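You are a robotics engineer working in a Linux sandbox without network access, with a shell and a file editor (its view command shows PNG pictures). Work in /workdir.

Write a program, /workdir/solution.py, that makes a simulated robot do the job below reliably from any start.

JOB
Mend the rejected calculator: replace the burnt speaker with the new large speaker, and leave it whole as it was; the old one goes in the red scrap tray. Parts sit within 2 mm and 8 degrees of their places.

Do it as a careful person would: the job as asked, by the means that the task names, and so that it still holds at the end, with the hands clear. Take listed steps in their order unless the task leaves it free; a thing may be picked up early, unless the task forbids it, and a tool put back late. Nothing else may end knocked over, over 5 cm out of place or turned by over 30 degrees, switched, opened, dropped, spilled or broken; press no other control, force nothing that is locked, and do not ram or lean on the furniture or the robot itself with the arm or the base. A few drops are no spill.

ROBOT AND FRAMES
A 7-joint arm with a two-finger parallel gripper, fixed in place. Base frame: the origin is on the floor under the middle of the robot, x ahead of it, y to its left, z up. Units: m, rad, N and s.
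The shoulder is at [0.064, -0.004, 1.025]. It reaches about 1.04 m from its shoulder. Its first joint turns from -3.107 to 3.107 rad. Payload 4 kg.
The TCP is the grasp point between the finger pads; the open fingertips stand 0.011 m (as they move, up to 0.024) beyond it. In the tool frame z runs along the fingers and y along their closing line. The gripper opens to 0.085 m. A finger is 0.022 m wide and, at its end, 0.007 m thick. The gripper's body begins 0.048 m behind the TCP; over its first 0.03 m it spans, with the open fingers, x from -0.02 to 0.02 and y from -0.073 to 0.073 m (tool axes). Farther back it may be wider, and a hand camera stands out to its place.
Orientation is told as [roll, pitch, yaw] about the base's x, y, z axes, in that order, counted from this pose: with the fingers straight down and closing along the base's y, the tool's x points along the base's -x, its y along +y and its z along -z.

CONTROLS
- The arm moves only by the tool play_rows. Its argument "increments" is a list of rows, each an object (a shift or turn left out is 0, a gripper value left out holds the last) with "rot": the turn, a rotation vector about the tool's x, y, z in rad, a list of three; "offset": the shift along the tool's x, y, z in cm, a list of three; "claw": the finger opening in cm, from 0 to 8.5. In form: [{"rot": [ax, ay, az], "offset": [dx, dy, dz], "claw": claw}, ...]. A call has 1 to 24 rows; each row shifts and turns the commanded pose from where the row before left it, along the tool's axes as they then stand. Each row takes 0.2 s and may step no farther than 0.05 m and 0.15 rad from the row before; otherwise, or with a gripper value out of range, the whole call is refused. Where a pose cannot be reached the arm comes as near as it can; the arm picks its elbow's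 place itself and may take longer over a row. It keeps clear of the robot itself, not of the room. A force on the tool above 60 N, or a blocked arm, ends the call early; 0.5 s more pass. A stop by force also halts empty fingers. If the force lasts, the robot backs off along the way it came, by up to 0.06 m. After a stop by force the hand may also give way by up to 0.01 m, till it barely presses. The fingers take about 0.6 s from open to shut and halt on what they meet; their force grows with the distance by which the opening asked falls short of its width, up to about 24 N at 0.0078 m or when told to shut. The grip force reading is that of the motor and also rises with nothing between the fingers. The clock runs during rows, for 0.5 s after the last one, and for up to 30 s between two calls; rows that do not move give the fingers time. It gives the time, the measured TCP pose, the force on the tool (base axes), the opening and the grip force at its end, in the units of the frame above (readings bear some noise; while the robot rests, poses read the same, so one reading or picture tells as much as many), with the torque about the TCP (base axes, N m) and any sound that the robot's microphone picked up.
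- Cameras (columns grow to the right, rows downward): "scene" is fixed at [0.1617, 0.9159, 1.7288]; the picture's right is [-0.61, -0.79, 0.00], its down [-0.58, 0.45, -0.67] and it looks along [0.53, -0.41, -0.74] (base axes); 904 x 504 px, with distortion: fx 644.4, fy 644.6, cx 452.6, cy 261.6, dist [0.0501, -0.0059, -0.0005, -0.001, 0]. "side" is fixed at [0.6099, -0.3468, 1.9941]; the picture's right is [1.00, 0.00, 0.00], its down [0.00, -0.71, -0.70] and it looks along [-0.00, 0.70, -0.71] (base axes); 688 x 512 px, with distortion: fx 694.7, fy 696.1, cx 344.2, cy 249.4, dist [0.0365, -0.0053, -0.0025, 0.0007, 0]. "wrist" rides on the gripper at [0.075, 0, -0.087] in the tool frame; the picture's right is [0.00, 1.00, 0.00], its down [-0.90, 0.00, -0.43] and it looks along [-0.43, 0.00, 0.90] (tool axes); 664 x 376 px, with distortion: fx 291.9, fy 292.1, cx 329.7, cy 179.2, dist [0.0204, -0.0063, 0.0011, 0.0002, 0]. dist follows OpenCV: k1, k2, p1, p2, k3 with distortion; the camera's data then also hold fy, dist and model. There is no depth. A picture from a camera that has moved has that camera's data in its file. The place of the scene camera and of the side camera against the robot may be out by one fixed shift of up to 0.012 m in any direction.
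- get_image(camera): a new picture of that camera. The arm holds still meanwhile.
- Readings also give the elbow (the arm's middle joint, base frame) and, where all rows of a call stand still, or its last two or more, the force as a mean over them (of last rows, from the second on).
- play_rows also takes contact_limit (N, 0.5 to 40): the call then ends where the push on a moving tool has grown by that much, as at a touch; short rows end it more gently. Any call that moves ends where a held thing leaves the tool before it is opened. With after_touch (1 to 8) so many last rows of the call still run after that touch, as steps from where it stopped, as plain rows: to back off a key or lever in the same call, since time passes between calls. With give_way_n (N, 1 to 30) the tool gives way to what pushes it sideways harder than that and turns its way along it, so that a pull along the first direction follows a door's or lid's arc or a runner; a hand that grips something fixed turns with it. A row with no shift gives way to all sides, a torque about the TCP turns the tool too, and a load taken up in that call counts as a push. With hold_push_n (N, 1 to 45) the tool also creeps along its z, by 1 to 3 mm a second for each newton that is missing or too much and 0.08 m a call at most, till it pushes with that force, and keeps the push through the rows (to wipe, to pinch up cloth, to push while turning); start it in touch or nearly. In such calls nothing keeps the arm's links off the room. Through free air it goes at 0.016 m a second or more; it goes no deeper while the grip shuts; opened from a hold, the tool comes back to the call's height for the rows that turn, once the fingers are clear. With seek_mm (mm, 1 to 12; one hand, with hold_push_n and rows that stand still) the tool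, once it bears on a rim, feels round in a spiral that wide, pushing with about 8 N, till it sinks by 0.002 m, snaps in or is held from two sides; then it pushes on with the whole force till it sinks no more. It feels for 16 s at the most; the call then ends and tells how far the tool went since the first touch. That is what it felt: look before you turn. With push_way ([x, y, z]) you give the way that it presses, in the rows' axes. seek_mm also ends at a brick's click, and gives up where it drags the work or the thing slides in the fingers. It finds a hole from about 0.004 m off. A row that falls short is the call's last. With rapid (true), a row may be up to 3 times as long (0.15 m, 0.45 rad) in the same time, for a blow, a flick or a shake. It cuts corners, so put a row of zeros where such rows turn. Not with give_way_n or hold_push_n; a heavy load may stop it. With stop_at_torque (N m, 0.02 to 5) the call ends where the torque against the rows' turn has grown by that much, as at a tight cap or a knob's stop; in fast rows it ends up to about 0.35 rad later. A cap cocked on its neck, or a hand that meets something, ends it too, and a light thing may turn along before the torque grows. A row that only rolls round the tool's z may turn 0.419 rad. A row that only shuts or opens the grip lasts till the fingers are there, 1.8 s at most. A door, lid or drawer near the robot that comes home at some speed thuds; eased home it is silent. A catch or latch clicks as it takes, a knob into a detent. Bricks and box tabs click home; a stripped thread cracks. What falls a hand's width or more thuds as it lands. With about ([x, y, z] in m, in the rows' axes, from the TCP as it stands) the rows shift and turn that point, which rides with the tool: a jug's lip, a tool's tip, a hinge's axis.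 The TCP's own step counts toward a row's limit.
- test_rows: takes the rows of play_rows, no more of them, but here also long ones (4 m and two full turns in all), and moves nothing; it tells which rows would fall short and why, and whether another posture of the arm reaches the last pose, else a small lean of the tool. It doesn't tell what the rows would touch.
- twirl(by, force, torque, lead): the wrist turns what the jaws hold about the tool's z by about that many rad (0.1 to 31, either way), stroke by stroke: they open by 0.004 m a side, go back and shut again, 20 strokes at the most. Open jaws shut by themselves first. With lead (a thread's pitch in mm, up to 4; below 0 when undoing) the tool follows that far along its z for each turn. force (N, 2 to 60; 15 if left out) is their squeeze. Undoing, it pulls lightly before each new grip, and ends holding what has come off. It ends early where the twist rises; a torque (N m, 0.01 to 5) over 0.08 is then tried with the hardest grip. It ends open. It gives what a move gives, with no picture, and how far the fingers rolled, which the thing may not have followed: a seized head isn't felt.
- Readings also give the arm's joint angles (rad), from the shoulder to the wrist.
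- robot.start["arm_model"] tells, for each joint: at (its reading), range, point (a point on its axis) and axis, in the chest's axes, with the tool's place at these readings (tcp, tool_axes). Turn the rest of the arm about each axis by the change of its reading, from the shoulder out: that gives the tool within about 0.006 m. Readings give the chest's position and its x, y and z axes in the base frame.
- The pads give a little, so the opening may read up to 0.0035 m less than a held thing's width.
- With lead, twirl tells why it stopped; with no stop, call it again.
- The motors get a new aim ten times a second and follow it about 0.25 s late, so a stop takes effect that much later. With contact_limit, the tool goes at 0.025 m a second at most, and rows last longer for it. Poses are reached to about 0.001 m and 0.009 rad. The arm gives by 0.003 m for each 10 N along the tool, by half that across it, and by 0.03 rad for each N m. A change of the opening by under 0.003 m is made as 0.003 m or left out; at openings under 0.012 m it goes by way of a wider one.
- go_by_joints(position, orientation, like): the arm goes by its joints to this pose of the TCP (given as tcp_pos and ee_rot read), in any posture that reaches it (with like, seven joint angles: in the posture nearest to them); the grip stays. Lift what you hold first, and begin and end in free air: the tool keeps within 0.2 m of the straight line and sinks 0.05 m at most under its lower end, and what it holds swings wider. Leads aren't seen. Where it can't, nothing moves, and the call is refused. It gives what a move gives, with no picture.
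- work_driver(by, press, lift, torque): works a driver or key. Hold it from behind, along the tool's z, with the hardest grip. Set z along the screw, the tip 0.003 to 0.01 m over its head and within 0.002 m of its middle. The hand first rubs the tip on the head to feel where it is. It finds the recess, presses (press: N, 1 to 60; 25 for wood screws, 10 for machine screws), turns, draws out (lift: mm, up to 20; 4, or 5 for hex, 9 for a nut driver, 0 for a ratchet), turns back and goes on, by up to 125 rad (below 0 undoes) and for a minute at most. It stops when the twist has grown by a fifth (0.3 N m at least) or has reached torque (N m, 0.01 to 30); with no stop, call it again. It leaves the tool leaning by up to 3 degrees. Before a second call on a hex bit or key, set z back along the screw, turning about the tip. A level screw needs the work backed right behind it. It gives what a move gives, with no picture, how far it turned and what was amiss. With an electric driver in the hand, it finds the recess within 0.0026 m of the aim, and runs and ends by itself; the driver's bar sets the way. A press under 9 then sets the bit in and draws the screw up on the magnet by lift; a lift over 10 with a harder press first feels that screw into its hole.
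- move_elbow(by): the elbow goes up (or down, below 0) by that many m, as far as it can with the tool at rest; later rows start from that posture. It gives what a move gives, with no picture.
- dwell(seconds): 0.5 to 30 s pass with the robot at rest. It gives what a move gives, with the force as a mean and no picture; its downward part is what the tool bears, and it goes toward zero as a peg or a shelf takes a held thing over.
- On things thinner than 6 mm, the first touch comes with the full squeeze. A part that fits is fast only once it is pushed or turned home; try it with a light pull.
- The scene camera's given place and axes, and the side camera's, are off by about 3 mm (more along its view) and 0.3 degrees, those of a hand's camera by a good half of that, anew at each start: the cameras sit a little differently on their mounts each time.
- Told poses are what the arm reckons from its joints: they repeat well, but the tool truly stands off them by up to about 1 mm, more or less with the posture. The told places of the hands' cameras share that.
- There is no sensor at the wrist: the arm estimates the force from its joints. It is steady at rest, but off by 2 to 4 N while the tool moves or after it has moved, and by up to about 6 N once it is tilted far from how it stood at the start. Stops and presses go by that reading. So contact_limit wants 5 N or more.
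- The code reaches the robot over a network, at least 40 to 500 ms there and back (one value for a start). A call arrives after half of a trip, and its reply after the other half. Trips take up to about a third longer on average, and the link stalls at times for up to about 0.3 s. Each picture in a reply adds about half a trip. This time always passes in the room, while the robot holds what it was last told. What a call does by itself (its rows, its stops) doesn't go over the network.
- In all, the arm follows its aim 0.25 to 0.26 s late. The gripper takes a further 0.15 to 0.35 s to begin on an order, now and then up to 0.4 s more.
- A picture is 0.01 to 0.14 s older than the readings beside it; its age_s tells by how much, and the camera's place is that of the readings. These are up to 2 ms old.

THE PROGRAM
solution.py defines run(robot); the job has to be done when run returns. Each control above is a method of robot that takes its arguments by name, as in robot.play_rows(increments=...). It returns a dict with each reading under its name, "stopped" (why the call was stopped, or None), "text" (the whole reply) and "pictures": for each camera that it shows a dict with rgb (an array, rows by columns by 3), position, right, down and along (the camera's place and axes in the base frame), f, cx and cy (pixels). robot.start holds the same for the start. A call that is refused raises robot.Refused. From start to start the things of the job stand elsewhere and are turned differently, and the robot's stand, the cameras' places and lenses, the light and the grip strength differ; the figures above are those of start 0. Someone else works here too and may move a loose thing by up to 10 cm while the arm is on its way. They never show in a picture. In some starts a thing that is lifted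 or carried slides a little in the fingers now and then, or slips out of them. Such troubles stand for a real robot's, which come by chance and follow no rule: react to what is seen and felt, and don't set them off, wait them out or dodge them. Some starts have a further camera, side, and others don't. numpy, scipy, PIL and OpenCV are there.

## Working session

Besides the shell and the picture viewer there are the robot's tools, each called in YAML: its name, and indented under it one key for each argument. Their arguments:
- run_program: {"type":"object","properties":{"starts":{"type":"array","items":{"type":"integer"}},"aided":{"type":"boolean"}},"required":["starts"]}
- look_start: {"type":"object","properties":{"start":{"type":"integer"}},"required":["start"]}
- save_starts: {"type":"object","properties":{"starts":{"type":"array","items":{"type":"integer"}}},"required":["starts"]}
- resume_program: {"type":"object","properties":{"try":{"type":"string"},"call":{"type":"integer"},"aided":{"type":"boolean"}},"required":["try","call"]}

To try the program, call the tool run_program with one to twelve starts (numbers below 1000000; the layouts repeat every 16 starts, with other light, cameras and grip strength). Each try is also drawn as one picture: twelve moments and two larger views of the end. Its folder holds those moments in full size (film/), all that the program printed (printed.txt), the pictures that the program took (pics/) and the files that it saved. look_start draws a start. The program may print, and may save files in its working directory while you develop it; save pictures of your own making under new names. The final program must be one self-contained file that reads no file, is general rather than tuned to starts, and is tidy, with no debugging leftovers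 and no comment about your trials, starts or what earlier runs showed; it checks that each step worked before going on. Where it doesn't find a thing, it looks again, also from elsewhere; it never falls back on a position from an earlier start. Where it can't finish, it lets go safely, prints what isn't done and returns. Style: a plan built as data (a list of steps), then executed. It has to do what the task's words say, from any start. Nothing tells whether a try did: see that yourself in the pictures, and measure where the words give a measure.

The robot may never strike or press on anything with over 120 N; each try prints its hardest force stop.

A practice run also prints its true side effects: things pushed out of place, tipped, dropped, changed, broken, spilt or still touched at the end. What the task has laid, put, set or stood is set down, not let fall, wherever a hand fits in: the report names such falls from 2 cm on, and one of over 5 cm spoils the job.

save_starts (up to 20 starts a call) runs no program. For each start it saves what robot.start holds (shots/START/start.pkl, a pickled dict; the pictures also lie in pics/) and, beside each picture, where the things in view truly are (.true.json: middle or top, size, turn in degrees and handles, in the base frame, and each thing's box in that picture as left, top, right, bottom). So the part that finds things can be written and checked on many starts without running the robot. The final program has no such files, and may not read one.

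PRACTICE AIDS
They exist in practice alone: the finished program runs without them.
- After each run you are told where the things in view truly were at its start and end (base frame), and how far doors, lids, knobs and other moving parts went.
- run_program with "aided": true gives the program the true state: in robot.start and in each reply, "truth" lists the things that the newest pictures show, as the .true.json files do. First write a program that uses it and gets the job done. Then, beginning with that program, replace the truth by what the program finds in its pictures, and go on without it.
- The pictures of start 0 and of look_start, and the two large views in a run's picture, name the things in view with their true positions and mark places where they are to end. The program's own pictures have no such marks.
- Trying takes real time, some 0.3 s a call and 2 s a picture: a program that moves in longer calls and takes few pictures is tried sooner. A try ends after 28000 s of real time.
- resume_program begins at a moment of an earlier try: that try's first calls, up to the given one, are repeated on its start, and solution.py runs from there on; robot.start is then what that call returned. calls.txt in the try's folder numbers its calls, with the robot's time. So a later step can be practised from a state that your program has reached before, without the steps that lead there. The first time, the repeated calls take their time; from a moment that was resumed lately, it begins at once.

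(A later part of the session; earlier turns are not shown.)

```bash
cd /workdir; for s in 5 7; do echo == $s; awk '/STEP topple/{f=1} f' runs/032_start$s/log.txt | grep "SAB\| grip\|EXC\| sink\|thud\|l-\?[0-9.]*,-\?[5-8][0-9]\.\|l-\?[5-8][0-9]\.\|resight" | cut -c1-130 | head -30; done
```

```text
== 5
 72   90.3  grip voice board [-10.    0.    3.8] turn 0 w 16 op 27 odd 1.00 awk 0.16
 84  113.4 SAB voice board  TRUE(-254.2,-56.8,-38.6 y78.9  t180)
 85  115.6  grip voice board [0.  0.  3.8] turn 0 w 16 op 27 odd 0.00 awk 0.16
 99  148.2 EXC Moved the voice board has tumbled over
100  154.9  grip voice board [33.  -0.   1.1] turn 180 w 36 op 47 odd 1.00 awk 0.18
106  170.1    arm (-255.4,-37.7,112.4 y-99.5 l83.9,-14.0) lag 0.4 F[0.8 1.2 0.7] op 36.1 q7 -1.42 dev -0.68  
107  173.2    arm (-254.6,-37.2,53.4 y-99.6 l83.8,-14.2) lag -0.6 F[-0.1  2.1 -0.5] op 36.1 q7 -1.49 dev -0.75  
108  174.3    arm (-254.3,-37.0,49.7 y-99.6 l83.8,-14.2) lag 0.0 F[0.  2.1 1.2] op 36.1 q7 -1.50 dev -0.75  
109  175.3    arm (-254.0,-37.1,45.8 y-99.6 l83.8,-14.2) lag 0.1 F[-0.6  3.   0.4] op 36.1 q7 -1.50 dev -0.76  
110  176.3    arm (-253.6,-36.9,43.1 y-99.6 l83.9,-14.2) lag 1.3 F[0.8 3.7 4.9] op 36.1 q7 -1.51 dev -0.77  
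111  177.3    arm (-253.7,-37.2,43.1 y-99.8 l84.1,-14.3) lag 5.3 F[-0.3 -0.1 11.7] op 36.1 q7 -1.51 dev -0.77  
111  177.3  sink 1.1
112  180.0    arm (-262.3,-83.5,32.1 y-99.6 l84.8,-14.3) lag 6.4 F[-2.1 -2.2 12.9] op 36.1 q7 -1.55 dev -0.75  
113  180.8    arm (-262.3,-82.9,32.8 y-99.5 l84.0,-14.0) lag 1.2 F[-1.   0.7  5.5] op 36.1 q7 -1.54 dev -0.74  
114  182.6    arm (-262.3,-83.1,32.8 y-99.6 l84.1,-14.2) lag 1.1 F[0.3 2.8 0.1] op 46.7 q7 -1.54 dev -0.74  
115  183.8    arm (-261.8,-82.1,101.7 y-99.6 l83.8,-14.2) lag 0.1 F[1.  2.3 0.2] op 46.7 q7 -1.43 dev -0.63  
117  189.3  grip voice board [0.  0.  3.8] turn 0 w 16 op 27 odd 0.00 awk 0.17
119  190.8  resight voice board False (-265.4,-100.1,-40.0 y-100.8 l0.0,-0.0)  TRUE(-265.5,-99.2,-38.6 y-101.1  t0)
119  190.8 EXC Moved the voice board is not where it was
119  190.8  grip voice board [0.  0.  3.8] turn 0 w 16 op 27 odd 0.00 awk 0.55
121  193.2  resight voice board True (-265.1,-100.1,-40.0 y-100.9 l0.0,-0.0)  TRUE(-265.5,-99.2,-38.6 y-101.1  t0)
123  197.3  resight voice board False (-287.0,-19.1,-40.0 y-88.5 l0.0,-0.0)  TRUE(-287.3,-19.3,-38.6 y-88.1  t0)
123  197.3 EXC Moved the voice board is not where it was
124  200.1  grip voice board [0.  0.  3.8] turn 0 w 16 op 27 odd 0.00 awk 0.18
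126  201.5  resight voice board True (-286.9,-19.7,-40.0 y-88.5 l0.0,-0.0)  TRUE(-287.3,-19.3,-38.6 y-88.1  t0)
128  205.6  resight voice board True (-286.6,-19.7,-40.0 y-88.4 l0.0,-0.0)  TRUE(-287.3,-19.3,-38.6 y-88.1  t0)
142  221.2  sink 0.8
== 7
 73   95.0  grip voice board [-10.    0.    3.8] turn 0 w 16 op 27 odd 1.00 awk 0.16
 79  108.2    arm (-237.2,-24.4,91.2 y-111.6 l87.1,-34.7) lag -0.8 F[-1.  -2.2  2.3] op 15.9 q7 -1.69 dev -0.94  
 80  110.2    arm (-236.4,-24.8,21.5 y-111.7 l86.9,-34.6) lag -0.5 F[-2.8 -1.4  3.1] op 15.9 q7 -1.79 dev -1.04  
 81  111.6    arm (-236.4,-25.0,21.7 y-111.7 l87.1,-34.7) lag -0.3 F[-2.7 -1.8  5.4] op 59.7 q7 -1.80 dev -1.04  
 82  114.4    arm (-258.7,-80.7,31.3 y-111.7 l87.5,-35.0) lag -0.7 F[-0.7 -0.4  0.9] op 59.7 q7 -1.77 dev -0.96  
 83  115.5    arm (-258.3,-80.7,101.2 y-111.7 l87.3,-35.0) lag -0.8 F[-1.7 -1.6  1.7] op 59.7 q7 -1.67 dev -0.85  
 85  119.1 SAB voice board  TRUE(-252.7,-66.7,-38.7 y67.9 t180)
 86  120.8  grip voice board [0.  0.  3.8] turn 0 w 16 op 27 odd 0.00 awk 0.16
100  155.4 EXC Moved the voice board has tumbled over
101  162.4  grip voice board [33.  -0.   1.1] turn 180 w 36 op 47 odd 1.00 awk 0.19
107  177.9    arm (-243.8,-39.3,112.3 y-110.7 l79.6,-30.0) lag 0.3 F[-0.6 -2.4  1.7] op 36.0 q7 -1.40 dev -0.65  
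108  181.1    arm (-243.6,-38.9,53.8 y-110.6 l79.5,-29.8) lag -0.2 F[-1.4 -1.4  0.9] op 36.0 q7 -1.49 dev -0.73  
109  182.1    arm (-243.6,-39.0,50.0 y-110.6 l79.5,-29.9) lag 0.1 F[-1.6 -1.2  2. ] op 36.0 q7 -1.49 dev -0.74  
110  183.2    arm (-243.7,-39.0,45.8 y-110.6 l79.5,-29.9) lag -0.1 F[-1.5 -2.2  1.9] op 36.0 q7 -1.50 dev -0.74  
111  184.2    arm (-243.8,-39.1,43.3 y-110.7 l79.6,-30.0) lag 1.4 F[-2.5 -2.6  4.8] op 36.0 q7 -1.50 dev -0.75  
112  185.2    arm (-243.8,-39.3,43.4 y-110.9 l79.7,-30.2) lag 5.5 F[-2.6 -3.1  9.8] op 36.0 q7 -1.51 dev -0.75  
112  185.2  sink 1.4
113  187.9    arm (-259.3,-81.5,33.2 y-110.9 l80.7,-30.5) lag 7.3 F[-1.  -2.2 12.9] op 36.0 q7 -1.55 dev -0.75  
114  188.8    arm (-259.4,-80.8,33.5 y-110.8 l79.8,-30.1) lag 0.8 F[-0.5 -0.7  4.2] op 36.0 q7 -1.53 dev -0.73  
115  190.0    arm (-259.3,-81.0,32.2 y-110.4 l79.2,-30.0) lag -0.5 F[-1.4 -2.1  1.2] op 46.7 q7 -1.52 dev -0.73  
116  191.1    arm (-259.1,-81.0,102.1 y-110.4 l79.2,-29.9) lag -0.6 F[-2.2 -2.1  1.1] op 46.7 q7 -1.41 dev -0.62  
118  195.6  grip voice board [0.  0.  3.8] turn 0 w 16 op 27 odd 0.00 awk 0.19
120  197.1  resight voice board False (-267.0,-103.8,-40.0 y-110.1 l-0.0,0.0)  TRUE(-267.7,-104.1,-38.7 y-110.1 t0)
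120  197.1 EXC Moved the voice board is not where it was
120  197.1  grip voice board [0.  0.  3.8] turn 0 w 16 op 27 odd 0.00 awk 0.77
122  199.6  resight voice board True (-266.9,-103.8,-40.0 y-110.1 l-0.0,0.0)  TRUE(-267.7,-104.1,-38.7 y-110.1 t0)
124  203.7  resight voice board True (-267.0,-103.5,-40.0 y-110.1 l-0.0,0.0)  TRUE(-267.7,-104.1,-38.7 y-110.1 t0)
136  219.4  sink 2.2
```

```bash
cd /workdir && cat dev/build.sh && cat dev/p1_geometry.py dev/p2_models.py dev/p3_vision.py
```

```text
#!/bin/bash
cd /workdir/dev; cat p[0-9]_*.py > ../solution.py
for f in "$@"; do cat $f >> ../solution.py; done
python3 -c "import ast;ast.parse(open('/workdir/solution.py').read())" && wc -l ../solution.py
"""Replace the burnt speaker of the rejected calculator with the new large one.

Things are found by fitting edge models of them to the pictures. Poses are 4x4 matrices in
the base frame unless a name says otherwise; lengths are in metres, angles in radians.
"""
import re
from contextlib import suppress
from dataclasses import dataclass
from itertools import product
from typing import Callable

import cv2
import numpy as np
from numpy.linalg import inv, norm
from scipy.ndimage import gaussian_filter
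from scipy.spatial.transform import Rotation

MM = 0.001
DEG = np.pi / 180
UP = np.array([0.0, 0.0, 1.0])


class Unfinished(Exception):
    """The job cannot go on."""


class Retry(Exception):
    """A step has not worked, but may if it is begun again."""


class Moved(Retry):
    """A thing has turned up in another place than the one that the hand was making for."""


class Dropped(Retry):
    """A part has slipped out of the fingers at the given pose."""

    def __init__(self, part, pose):
        super().__init__(f"the {part.name} slipped out of the fingers")
        self.part, self.pose = part, pose


# ---------------------------------------------------------------- poses

def motion(shift=(0, 0, 0), turn=(0, 0, 0)):
    pose = np.eye(4)
    pose[:3, :3] = Rotation.from_rotvec(np.array(turn, float)).as_matrix()
    pose[:3, 3] = shift
    return pose


def upright(position, yaw):
    return motion(position, (0, 0, yaw))


def twisted(pose, twist):
    """The pose shifted and turned along its own axes."""
    return pose @ motion(twist[:3], twist[3:6])


def raised(pose, by):
    return motion(by * UP) @ pose


def at_height(pose, z):
    return raised(pose, z - pose[2, 3])


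def carry(pose, points):
    return points @ pose[:3, :3].T + pose[:3, 3]


def yaw_of(pose):
    return np.arctan2(pose[1, 0] - pose[0, 1], pose[0, 0] + pose[1, 1])


def turn_of(pose):
    return Rotation.from_matrix(pose[:3, :3]).as_rotvec()


def spun(pose, angle):
    return pose @ upright((0, 0, 0), angle)


def lean_of(pose):
    """The turn about a level axis that is left once the yaw is taken out."""
    return turn_of(spun(pose, -yaw_of(pose)))


def spun_towards(pose, yaw, period):
    """Of the poses that lie whole periods apart, the one nearest to the yaw."""
    return spun(pose, period * round(wrapped(yaw - yaw_of(pose)) / period))


def tipped(pose, turn):
    """The pose turned where it stands, about the base's axes."""
    return motion(pose[:3, 3], turn) @ motion(turn=turn_of(pose))


def flat_distance(a, b):
    return np.hypot(*(a[:2, 3] - b[:2, 3]))


def distance(a, b):
    return norm(a[:3, 3] - b[:3, 3])


def wrapped(angle, period=2 * np.pi):
    return (angle + period / 2) % period - period / 2


# ---------------------------------------------------------------- what the things look like

# Colour channels in which the inside of an outline is brighter than its outside.
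LIGHT = np.array([1, 1, 1]) / 3
DARK = -LIGHT
GREEN = np.array([-0.2, 1.0, -0.8])
RED = np.array([1.0, -1, 0])
BROWN = np.array([1.0, -0.3, -0.7])
SILVER = np.array([0.6, -0.2, 0.4])

# Ranges of (red - green) / (red + green).
GREENISH, GREYISH, BROWNISH, REDDISH, ANY_TINT = (-1, -0.03), (-0.1, 0.1), (0.12, 0.4), (0.3, 1), (-1, 1)

# Plates that stand in for the gripper's outline (tool frame): x, z from, z to, and y from and
# to, counted outwards from a finger's pad.
GRIPPER_SHAPE = np.array([
    (12, -18, 25, -1, 9), (0, -18, 25, -1, 9), (-12, -18, 25, -1, 9),
    (6, -22, 10, 0, 16), (0, -22, 10, 0, 16),
    (12, -80, -15, -2, 22), (10, -80, -27, -2, 44), (10, -80, -36, -2, 90),
    (20, -200, -56, -80, 80)]) * MM


def box(length, width, z, channel, centre=(0, 0), step=2.5, facing=UP):
    """Edge samples round a level rectangle (mm): rows of point, inward, channel and facing.

    A sample can be seen from the side that its facing points to."""
    rows = []
    for inward, depth, side in (((1, 0), length, width), ((-1, 0), length, width),
                                ((0, 1), width, length), ((0, -1), width, length)):
        inward = np.array(inward)
        count = max(1, round(side / step))
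        for along in ((np.arange(count) + 0.5) / count - 0.5) * side:
            point = centre - depth / 2 * inward + along * inward[::-1]
            rows.append([*point, z, *inward, 0, *channel, *facing])
    return np.array(rows)


def ring(diameter, z, channel, centre=(0, 0), step=2.0):
    angles = np.linspace(0, 2 * np.pi, round(np.pi * diameter / step), endpoint=False)
    return np.array([[*(centre + diameter / 2 * out), z, *-out, 0, *channel, *UP]
                     for out in np.stack([np.cos(angles), np.sin(angles)], 1)])


def disc(diameter, low, high, channel):
    """A thick disc shows its upper edge on the far side, and a lower one on the near side."""
    far, near = ring(diameter, high, channel), ring(diameter, low, channel)
    far[:, 9:], near[:, 9:] = far[:, 3:6], -near[:, 3:6]
    return [far, near]


def turned(outline, angle):
    rows = outline.reshape(-1, 4, 3).copy()
    rows[:, (0, 1, 3)] = carry(upright((0, 0, 0), angle), rows[:, (0, 1, 3)])
    return rows.reshape(-1, 12)


def speaker_windows(channel):
    """The eight windows in a speaker's flange; the magnet hides those behind it."""
    window = box(4.5, 4.5, 4, channel, (13.3, 0), step=4, facing=(10, 0, 4.5))
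    return [turned(window, k * np.pi / 4) for k in range(8)]


def burnt_cross():
    arm = box(6, 2.4, 14.3, 1.7 * RED, (4.6, 0), step=2)
    arm = arm[arm[:, 3] <= 0]
    return [turned(arm, (k + 0.5) * np.pi / 2) for k in range(4)]


def case_outline():
    """Along the fixture's walls the rim only counts where it hides the gap between the two."""
    rows = box(150.2, 125.2, 0, DARK, step=3)
    walled = np.abs(rows[:, :2]).min(axis=1) < 49
    rows[walled, 9:] = rows[walled, 3:6] - 0.1 * UP
    return rows


def tray_outline():
    """The rim without its rounded corners."""
    rows = box(111, 91, 25, RED, step=4)
    return rows[(np.abs(rows[:, :2]) < (46, 36)).any(axis=1)]


def blocks(*rows):
    """A body that is its own mirror image along x and y, as rows of x from, x to, y from, y to and top (mm)."""
    rows = np.array(rows) * MM
    rows[:, (0, 2)] = np.where(rows[:, (0, 2)] > 0, rows[:, (0, 2)], -np.inf)
    return rows


class Model:
    """The edges of a thing that looks the same again after a turn by `period`.

    `tint` is the range of its redness just inside the first outline."""

    def __init__(self, period, tint, *outlines):
        points, self.inward, self.channels, self.facing = np.split(np.concatenate(outlines), 4, axis=1)
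        self.points = points * MM
        self.tangents = np.cross(UP, self.inward)
        self.period, self.tint = period, tint
        self.surface = (self.points + 2 * MM * self.inward)[:len(outlines[0])]
        self.radius = np.hypot(*self.points[:, :2].T).max()

    def faces(self, eye):
        return np.sum((eye - self.points) * self.facing, axis=1) > 0

    def layers(self):
        """The samples grouped by height and channel."""
        keys = np.column_stack([np.round(self.points[:, 2] / (2 * MM)), self.channels])
        return [np.all(keys == key, axis=1) for key in np.unique(keys, axis=0)]


class SpeakerBack:
    """The plain face of a speaker: its rim, and the bounds of its colour's ratios red-green and green-blue."""

    def __init__(self, lowest, highest, *channels):
        self.lowest, self.highest = lowest, highest
        self.models = [Model(2 * np.pi, ANY_TINT, ring(35.8, 0, channel)) for channel in channels]

    def has_colour(self, colours):
        ratios = -np.diff(colours) / (colours[..., :2] + colours[..., 1:] + 1)
        return np.all((ratios > self.lowest) & (ratios < self.highest), axis=-1)


@dataclass(eq=False)
class Thing:
    """Something on the bench; its pose is that of the middle of its foot."""
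    name: str
    size: tuple
    blocks: np.ndarray
    model: Model

    @property
    def room(self):
        return np.array(self.size[:2])


@dataclass(eq=False)
class Part(Thing):
    depth: float        # of its seat below the top of the case
    entry: float        # height over the seat at which it meets its pins or rim
    snug: float         # below this height over the seat it has passed them
    latches: bool
    grip_height: float  # of the fingertips over its foot
    fine_model: Model = None

    @property
    def handle(self):
        """Length and width of its last block, which is the one to take it by."""
        return 2 * self.blocks[-1, (1, 3)]

    @property
    def opening(self):
        return self.handle[1] + SLACKS[0]

    @property
    def room(self):
        """Its outline together with the open fingers."""
        return np.maximum(self.size[:2], (0, self.opening + 0.018))

    @property
    def is_round(self):
        return self.size[0] == self.size[1]


# The case's pose is that of the middle of its top, with the reject label towards -y.
CASE_EDGES = [case_outline(), box(80, 17, 0.6, LIGHT, (0, -50), step=2)]
CASE = Model(2 * np.pi, ANY_TINT, *CASE_EDGES)
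SHUT_CASE = Model(2 * np.pi, ANY_TINT, *CASE_EDGES, box(108.8, 70.8, -0.1, LIGHT, step=3))
CASE_HEIGHT = 0.040      # over the bench, in its fixture
FIXTURE_SIZE = (0.210, 0.165)
TRAY_FLOOR = 0.004

SLACKS = (0.011, 0.006)  # by which the fingers open wider than a part: as a rule, and where room is short

# The bench, the fixture's plate and walls, and the case's floor, walls and pins.
CASE_BLOCKS = blocks(
    (0, 900, 0, 900, -40), (0, 100, 0, 75, -35), (76, 88, 0, 40, -7), (0, 50, 63, 76, -7),
    (0, 75, 0, 63, -30), (52, 75, 0, 63, 0), (0, 75, 34, 63, 0), (25, 47, 0, 4, -8))
SPEAKER_BLOCKS = blocks((0, 17, 0, 17, 4), (0, 9, 0, 9, 14))
RETAINER_HOLES = [ring(5, 10.7, DARK, (x, 0), step=1) for x in (-28.5, 28.5)]

TRAY = Thing(
    "scrap tray", (0.110, 0.090, 0.025), blocks((0, 55, 0, 45, 4), (50, 56, 0, 46, 25), (0, 56, 40, 46, 25)),
    Model(np.pi, REDDISH, tray_outline()))
HATCH = Part(
    "hatch", (0.109, 0.071, 0.016), blocks((0, 55, 0, 36, 4), (0, 25, 0, 6, 16)),
    Model(np.pi, GREYISH, box(108.8, 70.8, 3.9, LIGHT), box(49, 11, 16, LIGHT, step=6)),
    depth=0.004, entry=0.004, snug=0.0017, latches=True, grip_height=0.0048)
BOARD = Part(
    "voice board", (0.098, 0.036, 0.010), blocks((0, 49, 0, 18, 3), (0, 16, 0, 8, 10)),
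    Model(np.pi, GREENISH, box(97.9, 35.6, 2.2, GREEN), box(31.8, 15.6, 10, SILVER, step=4),
          *(box(3.1, 3.9, 2.6, BROWN, (x, y), step=4) for x in range(-30, 31, 6) for y in (-14.1, 14.1)),
          *(box(10.6, 8.4, 3, -GREEN, (x, 0), step=4) for x in (-27, 27)),
          *(ring(5.3, 2.5, -GREEN, (x, 0)) for x in (-43.1, 43.1))),
    depth=0.014, entry=0.008, snug=0.0038, latches=True, grip_height=0.0038)
RETAINER = Part(
    "retainer", (0.068, 0.028, 0.010), blocks((0, 34, 0, 14, 10)),
    Model(np.pi, GREYISH, box(68.1, 27.8, 10.3, LIGHT, step=2), ring(20.2, 10.5, DARK), *RETAINER_HOLES),
    depth=0.026, entry=0.010, snug=0.0038, latches=True, grip_height=0.0023,
    fine_model=Model(np.pi, ANY_TINT, *RETAINER_HOLES))
BURNT_SPEAKER = Part(
    "burnt speaker", (0.036, 0.036, 0.014), SPEAKER_BLOCKS,
    Model(np.pi / 2, BROWNISH, ring(17.8, 14, BROWN, step=1.5), *burnt_cross(), *speaker_windows(DARK)),
    depth=0.030, entry=0.005, snug=0.0015, latches=False, grip_height=0.0048)
NEW_SPEAKER = Part(
    "new speaker", (0.036, 0.036, 0.014), SPEAKER_BLOCKS,
    Model(np.pi / 4, GREENISH, *disc(35.8, 3, 3.8, GREEN), ring(17.6, 14, SILVER), *speaker_windows(-GREEN)),
    depth=0.030, entry=0.005, snug=0.0015, latches=False, grip_height=0.0048,
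    fine_model=Model(np.pi / 4, ANY_TINT, ring(35.8, 3.9, GREEN), *speaker_windows(-GREEN)))

BOARD_BACK = Model(np.pi, GREENISH, box(97.9, 35.6, 10, GREEN), *(ring(5.3, 10, -GREEN, (x, 0)) for x in (-43.1, 43.1)))
SPEAKER_BACKS = {BURNT_SPEAKER: SpeakerBack((0.05, 0.07), (0.3, 0.25), BROWN, -RED),
                 NEW_SPEAKER: SpeakerBack((-1, 0.14), (-0.3, 0.5), GREEN)}


# ---------------------------------------------------------------- pictures

GAMMA = 2.2             # edges are located in linear light, where blur does not shift them
FAINT_EDGE = 3.0        # grey levels per pixel

# How far a thing is likely to be from a guess, along and about its own axes.
LEVEL = (0.005, 0.005, 1e-5, 1e-4, 1e-4, 0.2)
ANY_HEIGHT = (0.02, 0.02, 0.03, 1e-4, 1e-4, 0.1)
ASKEW = (0.005, 0.005, 0.01, 0.2, 0.2, 0.2)
TUMBLED = (0.01, 0.01, 0.01, 0.5, 0.5, 1e-4)
IN_FIXTURE = (0.002, 0.002, 0.002, 1e-4, 1e-4, 0.02)
AS_GRIPPED = (0.002, 0.001, 1e-5, 0.002, 1e-4, 0.02)
SLID = (0.004, 0.001, 0.004, 0.002, 0.1, 0.02)


@dataclass
class Sighting:
    pose: np.ndarray
    match: float        # share of the visible edges that lie where the model has them
    seen: float         # share of the model's edges that are in view

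    @property
    def score(self):
        return self.match * min(1.0, self.seen / 0.5)

    @property
    def plausible(self):
        return self.score > 0.5

    @property
    def sure(self):
        return self.score > 0.68


class View:
    """One picture with its camera's pose; for the hand camera also the tool's, and its opening."""

    def __init__(self, picture, camera, tool=None, opening=0.0):
        self.rgb = cv2.GaussianBlur((picture["rgb"] / np.float32(255)) ** GAMMA, (0, 0), 0.7)
        self.focal = np.array([picture["f"], picture.get("fy", picture["f"])])
        self.centre = np.array([picture["cx"], picture["cy"]])
        self.distortion = picture.get("dist", (0, 0, 0, 0, 0))
        self.camera, self.tool, self.opening = camera, tool, opening

    def pixels(self, local):
        """Pixels of points given in the camera's axes."""
        k1, k2, p1, p2, k3 = self.distortion
        depth = np.maximum(local[..., 2], 1e-4)
        x, y = (np.clip(local[..., i] / depth, -1.6, 1.6) for i in (0, 1))
        r2 = x * x + y * y
        gain = 1 + r2 * (k1 + r2 * (k2 + r2 * k3))
        bent = np.stack([x * gain + 2 * p1 * x * y + p2 * (r2 + 2 * x * x),
                         y * gain + 2 * p2 * x * y + p1 * (r2 + 2 * y * y)], -1)
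        return bent * self.focal + self.centre

    def shows(self, local, pixels):
        """Which points lie within the picture and not behind the gripper."""
        size = np.array(self.rgb.shape[1::-1])
        shown = (local[..., 2] > 0.02) & np.all((pixels > 3) & (pixels < size - 4), axis=-1)
        if self.tool is not None:
            to_tool = inv(self.tool) @ self.camera
            shown &= ~behind_gripper(to_tool[:3, 3], carry(to_tool, local), self.opening)
        return shown

    def colours(self, pixels):
        flat = pixels.reshape(len(pixels), -1, 2).astype(np.float32)
        found = cv2.remap(self.rgb, flat, None, cv2.INTER_LINEAR, borderMode=cv2.BORDER_REPLICATE)
        return found.reshape(pixels.shape[:-1] + (3,))

    def sample(self, points):
        """The colours at points of the base frame, and which of them are in view."""
        local = carry(inv(self.camera), points)
        pixels = self.pixels(local)
        return 255 * self.colours(pixels) ** (1 / GAMMA), self.shows(local, pixels)

    def edges(self, model, placing, reach):
        """Search across each model edge, `reach` pixels to either side, for the picture's edge.

        Returns which samples are in view, and for each the edge's pixel, normal and strength."""
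        local = carry(placing, model.points)
        pixels = self.pixels(local)
        tangent = self.pixels(carry(placing, model.points + 0.2 * MM * model.tangents)) - pixels
        inward = self.pixels(carry(placing, model.points + 0.2 * MM * model.inward)) - pixels
        tangent /= norm(tangent, axis=1, keepdims=True) + 1e-9
        normal = tangent[:, ::-1] * (1, -1)
        normal *= np.sign(np.sum(normal * inward, axis=1, keepdims=True))
        shown = self.shows(local, pixels) & model.faces(inv(placing)[:3, 3])

        steps = np.arange(-reach - 1, reach + 1.01, 0.5)
        grid = (pixels[:, None, None] + steps[None, :, None, None] * normal[:, None, None]
                + np.array([-1.0, 0, 1])[None, None, :, None] * tangent[:, None, None])
        colours = self.colours(grid).mean(axis=2)
        to_grey_levels = 255 / GAMMA * (colours.mean(axis=(1, 2)) + 0.004) ** (1 / GAMMA - 1)
        profile = np.einsum("nsc,nc,n->ns", colours, model.channels, to_grey_levels)
        slope, steps = profile[:, 2:] - profile[:, :-2], steps[1:-1]
        left, mid, right = slope[:, :-2], slope[:, 1:-1], slope[:, 2:]
        peaks = np.where((mid >= left) & (mid > right), np.maximum(mid, 0), 0)
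        best = np.argmax(peaks * np.exp(-0.5 * (steps[1:-1] / reach) ** 2), axis=1)
        left, mid, right, peak = (a[np.arange(len(best)), best] for a in (left, mid, right, peaks))
        offset = steps[1:-1][best] + 0.25 * (right - left) / np.maximum(2 * mid - left - right, 1e-6)
        strength = shown * peak ** 2 / (peak ** 2 + FAINT_EDGE ** 2)
        return shown, pixels + np.where(peak > 0, offset, 0)[:, None] * normal, normal, strength


def camera_pose(picture):
    pose = motion(picture["position"])
    axes = np.array([picture["right"], picture["down"], picture["along"]]).T
    pose[:3, :3] = Rotation.from_matrix(axes).as_matrix()
    return pose


def behind_gripper(eye, points, opening):
    """Which points (tool frame) the fingers, their links or the palm hide from the eye."""
    hidden = np.zeros(points.shape[:-1], bool)
    for x, near, far, inner, outer in GRIPPER_SHAPE:
        with np.errstate(divide="ignore", invalid="ignore"):
            share = (x - eye[0]) / (points[..., 0] - eye[0])
            y = np.abs(eye[1] + share * (points[..., 1] - eye[1])) - opening / 2
            z = eye[2] + share * (points[..., 2] - eye[2])
        hidden |= (share > 0) & (share < 1.02) & (z > near) & (z < far) & (y > inner) & (y < outer)
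    return hidden


def adjust(model, views, placing, spread, reaches):
    """Find the parameters for which placing(parameters, view) lays the model on its edges.

    `spread` tells how far each parameter is likely to be from zero."""
    spread = np.array(spread, float)
    values = np.zeros(len(spread))
    for reach in reaches:
        found = [view.edges(model, placing(values, view), reach) for view in views]
        strength = np.concatenate([edges[3] for edges in found])

        def gaps(trial):
            return np.concatenate([
                np.sum((view.pixels(carry(placing(trial, view), model.points)) - pixels) * normal, axis=1)
                for view, (_, pixels, normal, _) in zip(views, found)])

        gap = gaps(values)
        slopes = np.stack([(gaps(values + step) - gap) / 1e-5 for step in 1e-5 * np.eye(len(values))], 1)
        step = np.zeros(len(values))
        for width in (reach, reach / 2, reach / 3, reach / 3):
            weight = strength / (1 + ((gap + slopes @ step) / width) ** 2) ** 2
            step = -np.linalg.solve(slopes.T * weight @ slopes + np.diag(spread ** -2),
                                    slopes.T * weight @ gap + values * spread ** -2)
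        values += step
    shown = np.concatenate([edges[0] for edges in found])
    match = np.sum(strength * (np.abs(gaps(values)) < 1.0)) / max(shown.sum(), 1)
    return values, match, shown.mean()


def has_tint(model, view, pose):
    colours, shown = view.sample(carry(pose, model.surface))
    red, green, _ = colours[shown].T
    return shown.any() and model.tint[0] <= np.median((red - green) / (red + green + 1)) <= model.tint[1]


def fit(model, view, guess, spread, reaches=(8, 6, 4, 3, 2, 2)):
    """Refine a guessed pose against a view."""
    to_camera = inv(view.camera)
    twist, match, seen = adjust(model, [view], lambda trial, _: to_camera @ twisted(guess, trial), spread, reaches)
    pose = twisted(guess, twist)
    return Sighting(pose, match * has_tint(model, view, pose), seen)


def best_of(sightings, margin=0.0):
    """The best sighting; the first one unless another beats it by the margin."""
    best = max(sightings, key=lambda sighting: sighting.score)
    return best if best.score > sightings[0].score + margin else sightings[0]


def settle(model, view, guess, supports):
    """Fit a thing as resting level at one of the heights, unless it clearly lies otherwise."""
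    def resting(pose):
        z = min(supports, key=lambda support: abs(support - pose[2, 3]))
        eye, ray = view.camera[:3, 3], pose[:3, 3] - view.camera[:3, 3]
        return fit(model, view, upright(eye + ray * (z - eye[2]) / ray[2], yaw_of(pose)), LEVEL, (5, 4, 3, 2, 2))

    askew = fit(model, view, guess, ASKEW)
    return best_of([best_of([resting(guess), resting(askew.pose)]), askew], margin=0.1)


def edge_field(view, points, channel):
    """The direction of the picture's edges on a grid of points, faint edges counting less."""
    colours, shown = view.sample(points)
    grey = cv2.GaussianBlur((colours @ channel).astype(np.float32), (0, 0), 0.8)
    field = np.dstack([cv2.Sobel(grey, -1, 1, 0), cv2.Sobel(grey, -1, 0, 1)]) / 8
    field /= norm(field, axis=2, keepdims=True) + FAINT_EDGE
    return field * cv2.erode(shown.astype(np.uint8), np.ones((3, 3)))[..., None]


def candidates(model, view, centre, span, z, count=3):
    """The likeliest upright poses at height z within `span` of the centre, with their scores."""
    cell = max(model.radius / 22, 1.2 * MM)
    rim = int(model.radius / cell) + 2
    ticks = cell * np.arange(-int(span / cell) - rim, int(span / cell) + rim + 1)
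    grid = np.dstack([*np.meshgrid(ticks + centre[0], ticks + centre[1]), np.zeros((len(ticks),) * 2)])
    yaws = np.linspace(0, model.period, int(model.period * model.radius / (2 * cell)) + 1, endpoint=False)
    scores = np.zeros((len(yaws),) + (len(ticks) - 2 * rim,) * 2, np.float32)
    for layer in model.layers():
        points, inward = model.points[layer], model.inward[layer]
        field = edge_field(view, grid + (z + points[:, 2].mean()) * UP, model.channels[layer][0])
        for score, yaw in zip(scores, yaws):
            turn = upright((0, 0, 0), yaw)
            columns, rows, _ = np.round(carry(turn, points) / cell).astype(int).T + rim
            template = np.zeros((2 * rim + 1, 2 * rim + 1, 2), np.float32)
            np.add.at(template, (rows, columns), carry(turn, inward)[:, :2] / len(model.points))
            score += cv2.matchTemplate(field, template, cv2.TM_CCORR)
    best, found = scores.max(axis=0), []
    for _ in range(count):
        row, column = np.unravel_index(best.argmax(), best.shape)
        yaw = yaws[scores[:, row, column].argmax()]
        found.append((best[row, column], upright(grid[row + rim, column + rim] + z * UP, yaw)))
        cv2.circle(best, (int(column), int(row)), rim // 2, -1, cv2.FILLED)
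    return found


def find(model, view, centre, span, supports):
    """The best sighting of a thing within `span` of the centre."""
    found = [candidate for z in supports for candidate in candidates(model, view, centre, span, z)]
    found.sort(key=lambda candidate: -candidate[0])
    return best_of([settle(model, view, pose, supports) for _, pose in found[:5]])


def find_shut_case(view, centre, span, z):
    return best_of([fit(SHUT_CASE, view, pose, ANY_HEIGHT) for _, pose in candidates(SHUT_CASE, view, centre, span, z)])


def find_speaker_back(back, views, near):
    """Find a speaker that lies on its back: as a blob of its colour in space, then as a disc in all views."""
    ticks = 0.004 * np.arange(-40, 41)
    grid = near + np.stack(np.meshgrid(ticks, ticks, 0.004 * np.arange(14)), -1)
    votes = sum(shown & back.has_colour(colours) for colours, shown in (view.sample(grid) for view in views))
    blobs = gaussian_filter(votes ** 2.0, 1.5) - gaussian_filter(votes ** 2.0, (5, 5, 1.5))
    sightings = []
    for _ in range(3):
        middle = grid.reshape(-1, 3)[blobs.argmax()]
        blobs[norm(grid - middle, axis=-1) < 0.03] = -np.inf
        for model, slope, heading in product(back.models, (10 * DEG, 50 * DEG), np.arange(6) * np.pi / 3):
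            guess = upright(middle, heading) @ motion(turn=(0, slope, 0))
            twist, match, seen = adjust(model, views, lambda trial, view: inv(view.camera) @ twisted(guess, trial),
                                        TUMBLED, (12, 9, 6, 4, 3, 2))
            sightings.append(Sighting(twisted(guess, twist), match, seen))
    return best_of(sightings)


def fit_in_fingers(part, view, guess):
    """Fit a held part as it was gripped, unless it has clearly slid along the pads or pitched."""
    slides = [(x, 0, z, 0, 0, 0) for x in (0, -0.004, 0.004) for z in (0, -0.005)]
    slides += [(0, 0, -0.002, 0, pitch, 0) for pitch in (-0.2, 0.2)]
    slid = best_of([fit(part.model, view, twisted(guess, slide), SLID) for slide in slides], margin=0.03)
    sighting = best_of([fit(part.model, view, guess, AS_GRIPPED), slid], margin=0.08)
    if part.fine_model is not None:
        fine = fit(part.fine_model, view, sighting.pose, SLID if sighting is slid else AS_GRIPPED, (3, 3, 2, 2))
        if fine.match > 0.5:
            sighting.pose = fine.pose
    return sighting
```

```bash
cd /workdir && cat dev/p4_bench.py dev/p5_arm.py
```

```text
# ---------------------------------------------------------------- the bench

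# The hand's frame lies between the fingertips, with z up when they point down and the camera
# towards -x. A finger's back stands this far out from its pad at these heights.
FINGER_BACK = np.array([(0, 0), (7, 0), (8, 8), (12, 12), (14, 22), (22, 39), (44, 51)]) * MM
PALM_POINTS = np.array([(x, y, 62) for x in (-20, 20) for y in range(-72, 73, 12)]
                       + [(42, y, z) for y in range(-40, 41, 20) for z in range(95, 171, 15)]
                       + [(x, y, 85) for x in range(-110, -29, 16) for y in range(-40, 41, 16)]) * MM
CLEARANCE = 0.0015


def tip_rise(opening):
    """The fingers swing on links, so they draw back as they open."""
    return (opening / 2 - 0.006) ** 2 / 0.106


def finger_points(grip):
    """Points on the underside of both fingers, in the hand's frame."""
    outwards = np.arange(0, FINGER_BACK[-1, 0], 2 * MM)
    heights = np.interp(outwards, *FINGER_BACK.T) + tip_rise(grip.width)
    return np.array([(x, side * (grip.opening / 2 + y), z) for x in np.linspace(-0.011, 0.011, 5)
                     for side in (-1, 1) for y, z in zip(outwards, heights)])


def depth_in(body, points):
    """How deep the deepest point lies in one of the body's blocks; below zero if all are outside."""
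    x, y, z = np.abs(points[:, :1]), np.abs(points[:, 1:2]), points[:, 2:]
    x_from, x_to, y_from, y_to, top = body.T
    return np.min([x - x_from, x_to - x, y - y_from, y_to - y, top - z], axis=0).max()


@dataclass
class Grip:
    """A way to take a part. Only a plain one serves to put it in."""
    hand: np.ndarray    # in the part's frame
    width: float
    opening: float
    oddness: float

    @property
    def plain(self):
        return self.oddness < 1


def grips_of(part):
    """The plain grip first, then the same from other sides, off the middle, higher up and less widely open."""
    grips = []
    turns = np.arange(0, 2 * np.pi, np.pi / 4 if part.is_round else np.pi / 2)
    for turn, share, lift, slack in product(turns, (0, -0.35, 0.35, -0.7, 0.7), (0, 0.0035), SLACKS):
        square = abs(wrapped(turn, part.model.period)) < DEG
        length, width = part.handle if square else part.handle[::-1]
        hand = upright((0, 0, part.grip_height + lift - tip_rise(width)), turn) @ motion((share * length / 2, 0, 0))
        oddness = ((not square or share != 0 or lift > 0) + abs(share) + 100 * lift + 0.5 * (slack < SLACKS[0])
                   + 0.4 * (turn > 0 and not part.is_round))
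        grips.append(Grip(hand, width, width + slack, oddness))
    return grips


class Upset:
    """A way to turn over a part that lies the wrong way up, about the line between the fingers.

    The hand takes it, stands it on a free spot, and drags it on from there before letting it go. Places are
    x and z (mm) and the hand's lean (degrees); where room is short, it takes the part without leaning."""

    def __init__(self, width, sides, take_at, stand_at, drag=(0, 0)):
        def pose(x, z, lean=0):
            return motion((x * MM, 0, z * MM), (0, lean * DEG, 0))

        width *= MM
        self.standing, self.drag = pose(*stand_at), pose(*drag)[:3, 3]
        self.grips = []
        for side, odd, slack in product(range(sides), (0, 1), SLACKS):
            hand = upright((0, 0, 0), 2 * np.pi * side / sides) @ pose(*take_at[:3 - odd]) @ pose(0, -tip_rise(width) / MM)
            self.grips.append(Grip(hand, width, width + slack, 1 + odd + 0.5 * (slack < SLACKS[0])))


SPEAKER_FACE_DOWN = Upset(36, sides=8, take_at=(0, 4.5, -20), stand_at=(0, 12, 30))
SPEAKER_ON_EDGE = Upset(36, sides=1, take_at=(0, 6, -20), stand_at=(0, 12, 58))
RETAINER_FACE_DOWN = Upset(68, sides=2, take_at=(0, 4.5, -20), stand_at=(0, 12, 58))
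RETAINER_ON_EDGE = Upset(68, sides=1, take_at=(0, 10, -20), stand_at=(0, 12, 58))
BOARD_FACE_DOWN = Upset(36, sides=2, take_at=(-33, 2.5, 0), stand_at=(-35, 82, 85), drag=(45, -12))


class Bench:
    """A map of what is not bare mat round the calculator."""

    CELL = 0.004

    def __init__(self, case, views, places):
        self.frame = raised(case, -CASE_HEIGHT)
        ticks = self.CELL * np.arange(-110, 111)
        self.points = carry(self.frame, np.dstack([*np.meshgrid(ticks, ticks), np.zeros((len(ticks),) * 2)]))
        self.fixture = self.area(self.frame, FIXTURE_SIZE)
        known = self.area(self.frame, np.add(FIXTURE_SIZE, 0.03))
        surround = self.area(self.frame, np.add(FIXTURE_SIZE, 0.08)) & ~known
        for thing, pose in places.items():
            known |= self.area(pose, thing.room + 0.016 + thing.size[2])
        bare = self.like_the_mat(views, surround) | known
        self.clutter = cv2.medianBlur((~bare).astype(np.uint8), 3) > 0

    def like_the_mat(self, views, surround):
        """The cells that some view shows in the hue of the mat round the fixture."""
        tints = []
        for view in views:
            colours, shown = view.sample(self.points)
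            red, green, blue = np.moveaxis(colours, 2, 0)
            tints.append(shown * ((red - green) + 1j * ((red + green) / 2 - blue)) / (colours.mean(axis=2) + 10))
        tints = np.array(tints)
        samples = tints[(tints != 0) & surround]
        likeness = tints / (np.median(samples.real) + 1j * np.median(samples.imag))
        return np.any((np.abs(np.angle(likeness)) < 20 * DEG) & (np.abs(likeness) > 0.3), axis=0)

    def area(self, pose, size):
        """The cells under a rectangle round the pose."""
        local = carry(inv(upright(pose[:3, 3], yaw_of(pose))), self.points)
        return np.all(np.abs(local[..., :2]) < np.divide(size, 2), axis=2)

    def hand_area(self, hand):
        """The cells under the gripper's body and the camera."""
        return self.area(hand, (0.05, 0.15)) | self.area(hand @ motion((-0.07, 0, 0)), (0.09, 0.09))

    def taken(self, places):
        return np.any([self.clutter, self.fixture, *(self.area(pose, thing.room) for thing, pose in places.items())],
                      axis=0)

    def block(self, pose, size):
        self.clutter |= self.area(pose, size)

    def cluttered(self, points):
        """The share of the points that lie over clutter."""
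        middle = len(self.clutter) // 2
        columns, rows, _ = np.clip(np.round(carry(inv(self.frame), points) / self.CELL).astype(int), -middle, middle).T
        return self.clutter[rows + middle, columns + middle].mean()

    def clutter_between(self, start, end):
        x, y, _ = (end - start)[:3, 3]
        lane = upright((start + end)[:3, 3] / 2, np.arctan2(y, x))
        return np.any(self.clutter & self.area(lane, (np.hypot(x, y), 0.08)))

    def crowding(self, hand, grip, places):
        """How much is in the way of the hand in this pose; a millimetre of overlap counts as one."""
        fingers, palm = carry(hand, finger_points(grip)), carry(hand, PALM_POINTS)
        bodies = [(thing.blocks, pose) for thing, pose in places.items()]
        bodies.append((CASE_BLOCKS, raised(self.frame, CASE_HEIGHT)))
        overlap = max(depth_in(body, carry(inv(pose), np.vstack([fingers, palm]))) for body, pose in bodies)
        return max(overlap + CLEARANCE, 0) / MM + 3 * self.cluttered(fingers) + self.cluttered(palm)

    def free_spot(self, room, places, shoulder, reach):
        """A place with that much room: near the calculator and the robot, away from the tray, and open to the hand."""
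        def overlap(layer, area):
            return cv2.filter2D(layer.astype(np.float32), -1, (area / area.sum()).astype(np.float32))

        def away_from(point):
            return norm((self.points - point)[..., :2], axis=2)

        taken = self.taken(places)
        remoteness = away_from(self.frame[:3, 3]) + away_from(shoulder) - 0.6 * away_from(places[TRAY][:3, 3])
        options = []
        for turn, surcharge in ((-np.pi / 2, 0), (0, 0.05)):
            pose = spun(self.frame, turn)
            cost = (remoteness + surcharge + 0.7 * overlap(taken, self.area(pose, room + 0.05))
                    + overlap(self.clutter, self.hand_area(pose)))
            cost[(away_from(shoulder) > reach) | (overlap(taken, self.area(pose, room + 0.014)) > 1e-4)] = np.inf
            options.append((cost.min(), upright(self.points.reshape(-1, 3)[cost.argmin()], yaw_of(pose))))
        cost, spot = min(options, key=lambda option: option[0])
        if np.isinf(cost):
            raise Unfinished("there is no free place on the bench")
        return spot


# ---------------------------------------------------------------- the arm

TIP = 0.0237
HAND = motion((0, 0, TIP), (0, np.pi, 0))   # leads from the tool's frame to the hand's, and back

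SHOULDER = np.array([0.06, 0.0, 0.0])   # from the chest
ARM_LENGTH = 0.728                      # from the shoulder to the wrist, nearly stretched
HAND_LENGTH = 0.333                     # from the wrist to the fingertips
UPRIGHT_REACH = 0.712
WRIST_LIMIT = 2.75
WIDE_OPEN = 0.085
DRIFT = 0.003
TOUCH = 0.0025                          # the lag that counts as a touch
GUARD = 10.0                            # newtons at which a guarded move ends
ROW_TURN = 0.14
ROWS_PER_CALL = 24


class Arm:
    """Moves the hand, and keeps track of what it holds and of what has been heard."""

    def __init__(self, robot):
        self.robot = robot
        self.reading = robot.start
        self.shoulder = robot.start["chest position"] + np.array(robot.start["chest axes"]).T @ SHOULDER
        self.aim = self.pose
        self.told_mount = inv(self.pose @ HAND) @ camera_pose(robot.start["pictures"]["wrist"])
        self.mount = self.told_mount
        self.part = None
        self.grip = None
        self.held = None        # the part's pose in the hand's frame
        self.click = None       # the last sound of a latch: "pop" or "snap"

    @property
    def pose(self):
        turn = Rotation.from_euler("xyz", self.reading["ee_rot"]).as_rotvec()
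        return motion(self.reading["tcp_pos"], turn) @ motion(-TIP * UP)

    @property
    def lag(self):
        """How far the hand is held back above its aim; it pushes with about 1.4 N a millimetre."""
        return self.pose[2, 3] - self.aim[2, 3]

    @property
    def in_usual_posture(self):
        return abs(wrapped(self.reading["joint angles"][6] - self.wrist_angle(self.pose))) < 0.9

    def view(self, name, picture):
        if name != "wrist":
            return View(picture, camera_pose(picture))
        tool = camera_pose(picture) @ inv(self.told_mount)
        return View(picture, tool @ self.mount, tool, self.reading["opening"])

    def look(self, name="wrist"):
        return self.view(name, self.robot.get_image(camera=name)["pictures"][name])

    def bearing(self, pose):
        x, y, _ = pose[:3, 3] - self.shoulder
        return np.arctan2(y, x)

    def wrist_angle(self, hand):
        """About where the last joint stands with the hand in this pose."""
        return wrapped(np.pi + yaw_of(hand) - self.bearing(hand))

    def within_reach(self, hand):
        """The pose, with the fingers leaning outwards if the arm is too short for it as it is."""
        bearing = self.bearing(hand)
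        for lean in np.arange(0, 45) * DEG:
            leaning = tipped(hand, lean * np.array([np.sin(bearing), -np.cos(bearing), 0]))
            if norm(carry(leaning, HAND_LENGTH * UP) - self.shoulder) < ARM_LENGTH:
                return leaning
        raise Unfinished("a place is out of the arm's reach")

    def jump(self, target):
        """Go by the joints, into the elbow-up posture that all other moves count on."""
        target = self.within_reach(target)
        try:
            reading = self.robot.go_by_joints(
                position=carry(target, TIP * UP).tolist(),
                orientation=Rotation.from_matrix(target[:3, :3]).as_euler("xyz").tolist(),
                like=[self.bearing(target), 0.7, 0, 0.9, 0, 1.4, self.wrist_angle(target)])
        except self.robot.Refused:
            self.move(target, pause=1)
        else:
            self.note(reading, target)

    def move(self, target, step=0.04, pause=0, guarded=False):
        """Go in a straight line, turning the way that the last joint allows.

        Rows are relative, so the aim is a reckoning; a pause in free air takes out its drift."""
        start, target = self.aim, self.within_reach(target)
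        shift, lean = target[:3, 3] - start[:3, 3], lean_of(target) - lean_of(start)
        spin = self.wrist_angle(target) - self.wrist_angle(start) + wrapped(self.bearing(target) - self.bearing(start))
        count = max(1, int(np.ceil(max(norm(shift) / step, (abs(spin) + norm(lean)) / ROW_TURN) - 1e-6)))
        way = [tipped(upright(start[:3, 3] + share * shift, yaw_of(start) + share * spin), lean_of(start) + share * lean)
               for share in np.linspace(0, 1, count + 1)] + [target] * pause
        steps = [inv(before @ HAND) @ after @ HAND for before, after in zip(way, way[1:])]
        rows = [{"rot": turn_of(row).tolist(), "offset": (100 * row[:3, 3]).tolist()} for row in steps]
        limit = {"contact_limit": GUARD} if guarded else {}
        for first in range(0, len(rows), ROWS_PER_CALL):
            batch = rows[first:first + ROWS_PER_CALL]
            self.note(self.robot.play_rows(increments=batch, **limit), way[first + len(batch)])
        if pause and distance(self.pose, self.aim) < DRIFT:
            self.aim = motion((self.pose - self.aim)[:3, 3] / 2) @ self.aim

    def note(self, reading, aim):
        """Take in a call's reply, and complain if the call has not gone as asked."""
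        self.reading, self.aim = reading, aim
        for click in re.findall("pop|snap", str(reading.get("heard", ""))):
            self.click = click
        halt = reading["stopped"] or next((key for key in reading if key.startswith("out of reach")), None)
        if halt:
            self.aim = self.pose
        if self.part is not None and reading["opening"] < self.grip.width - 0.005:
            part, self.part = self.part, None
            raise Dropped(part, self.pose @ self.held)
        if halt:
            raise Retry(halt)

    def sink(self, z, lag=TOUCH):
        """Go down until the hand bears on something near height z; tells how much higher that is."""
        while self.lag < lag and self.aim[2, 3] > z - lag - 0.010:
            self.move(raised(self.aim, -0.004), step=0.002)
        return self.pose[2, 3] - z

    def relax(self):
        """Take the push off whatever the hand bears on."""
        self.move(at_height(self.aim, self.pose[2, 3] - 0.0005), step=0.01)

    def set_fingers(self, opening):
        self.part = None
        if abs(self.reading["opening"] - opening) > 0.002:
            self.note(self.robot.play_rows(increments=[{"claw": 100 * opening}]), self.aim)

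    def shut_on(self, part, grip, pose):
        """The pads centre the part and square it up, but leave it free to slide and pitch."""
        self.set_fingers(0.0)
        if not -0.0035 < self.reading["opening"] - grip.width < 0.002:
            self.set_fingers(grip.opening)
            raise Retry(f"the fingers did not close on the {part.name}")
        held = inv(self.pose) @ pose
        turn = wrapped(-yaw_of(grip.hand), part.model.period)
        self.part, self.grip = part, grip
        self.held = spun(motion(held[:3, 3] * (1, 0, 1), lean_of(held) * (0, 1, 0)), turn)
```

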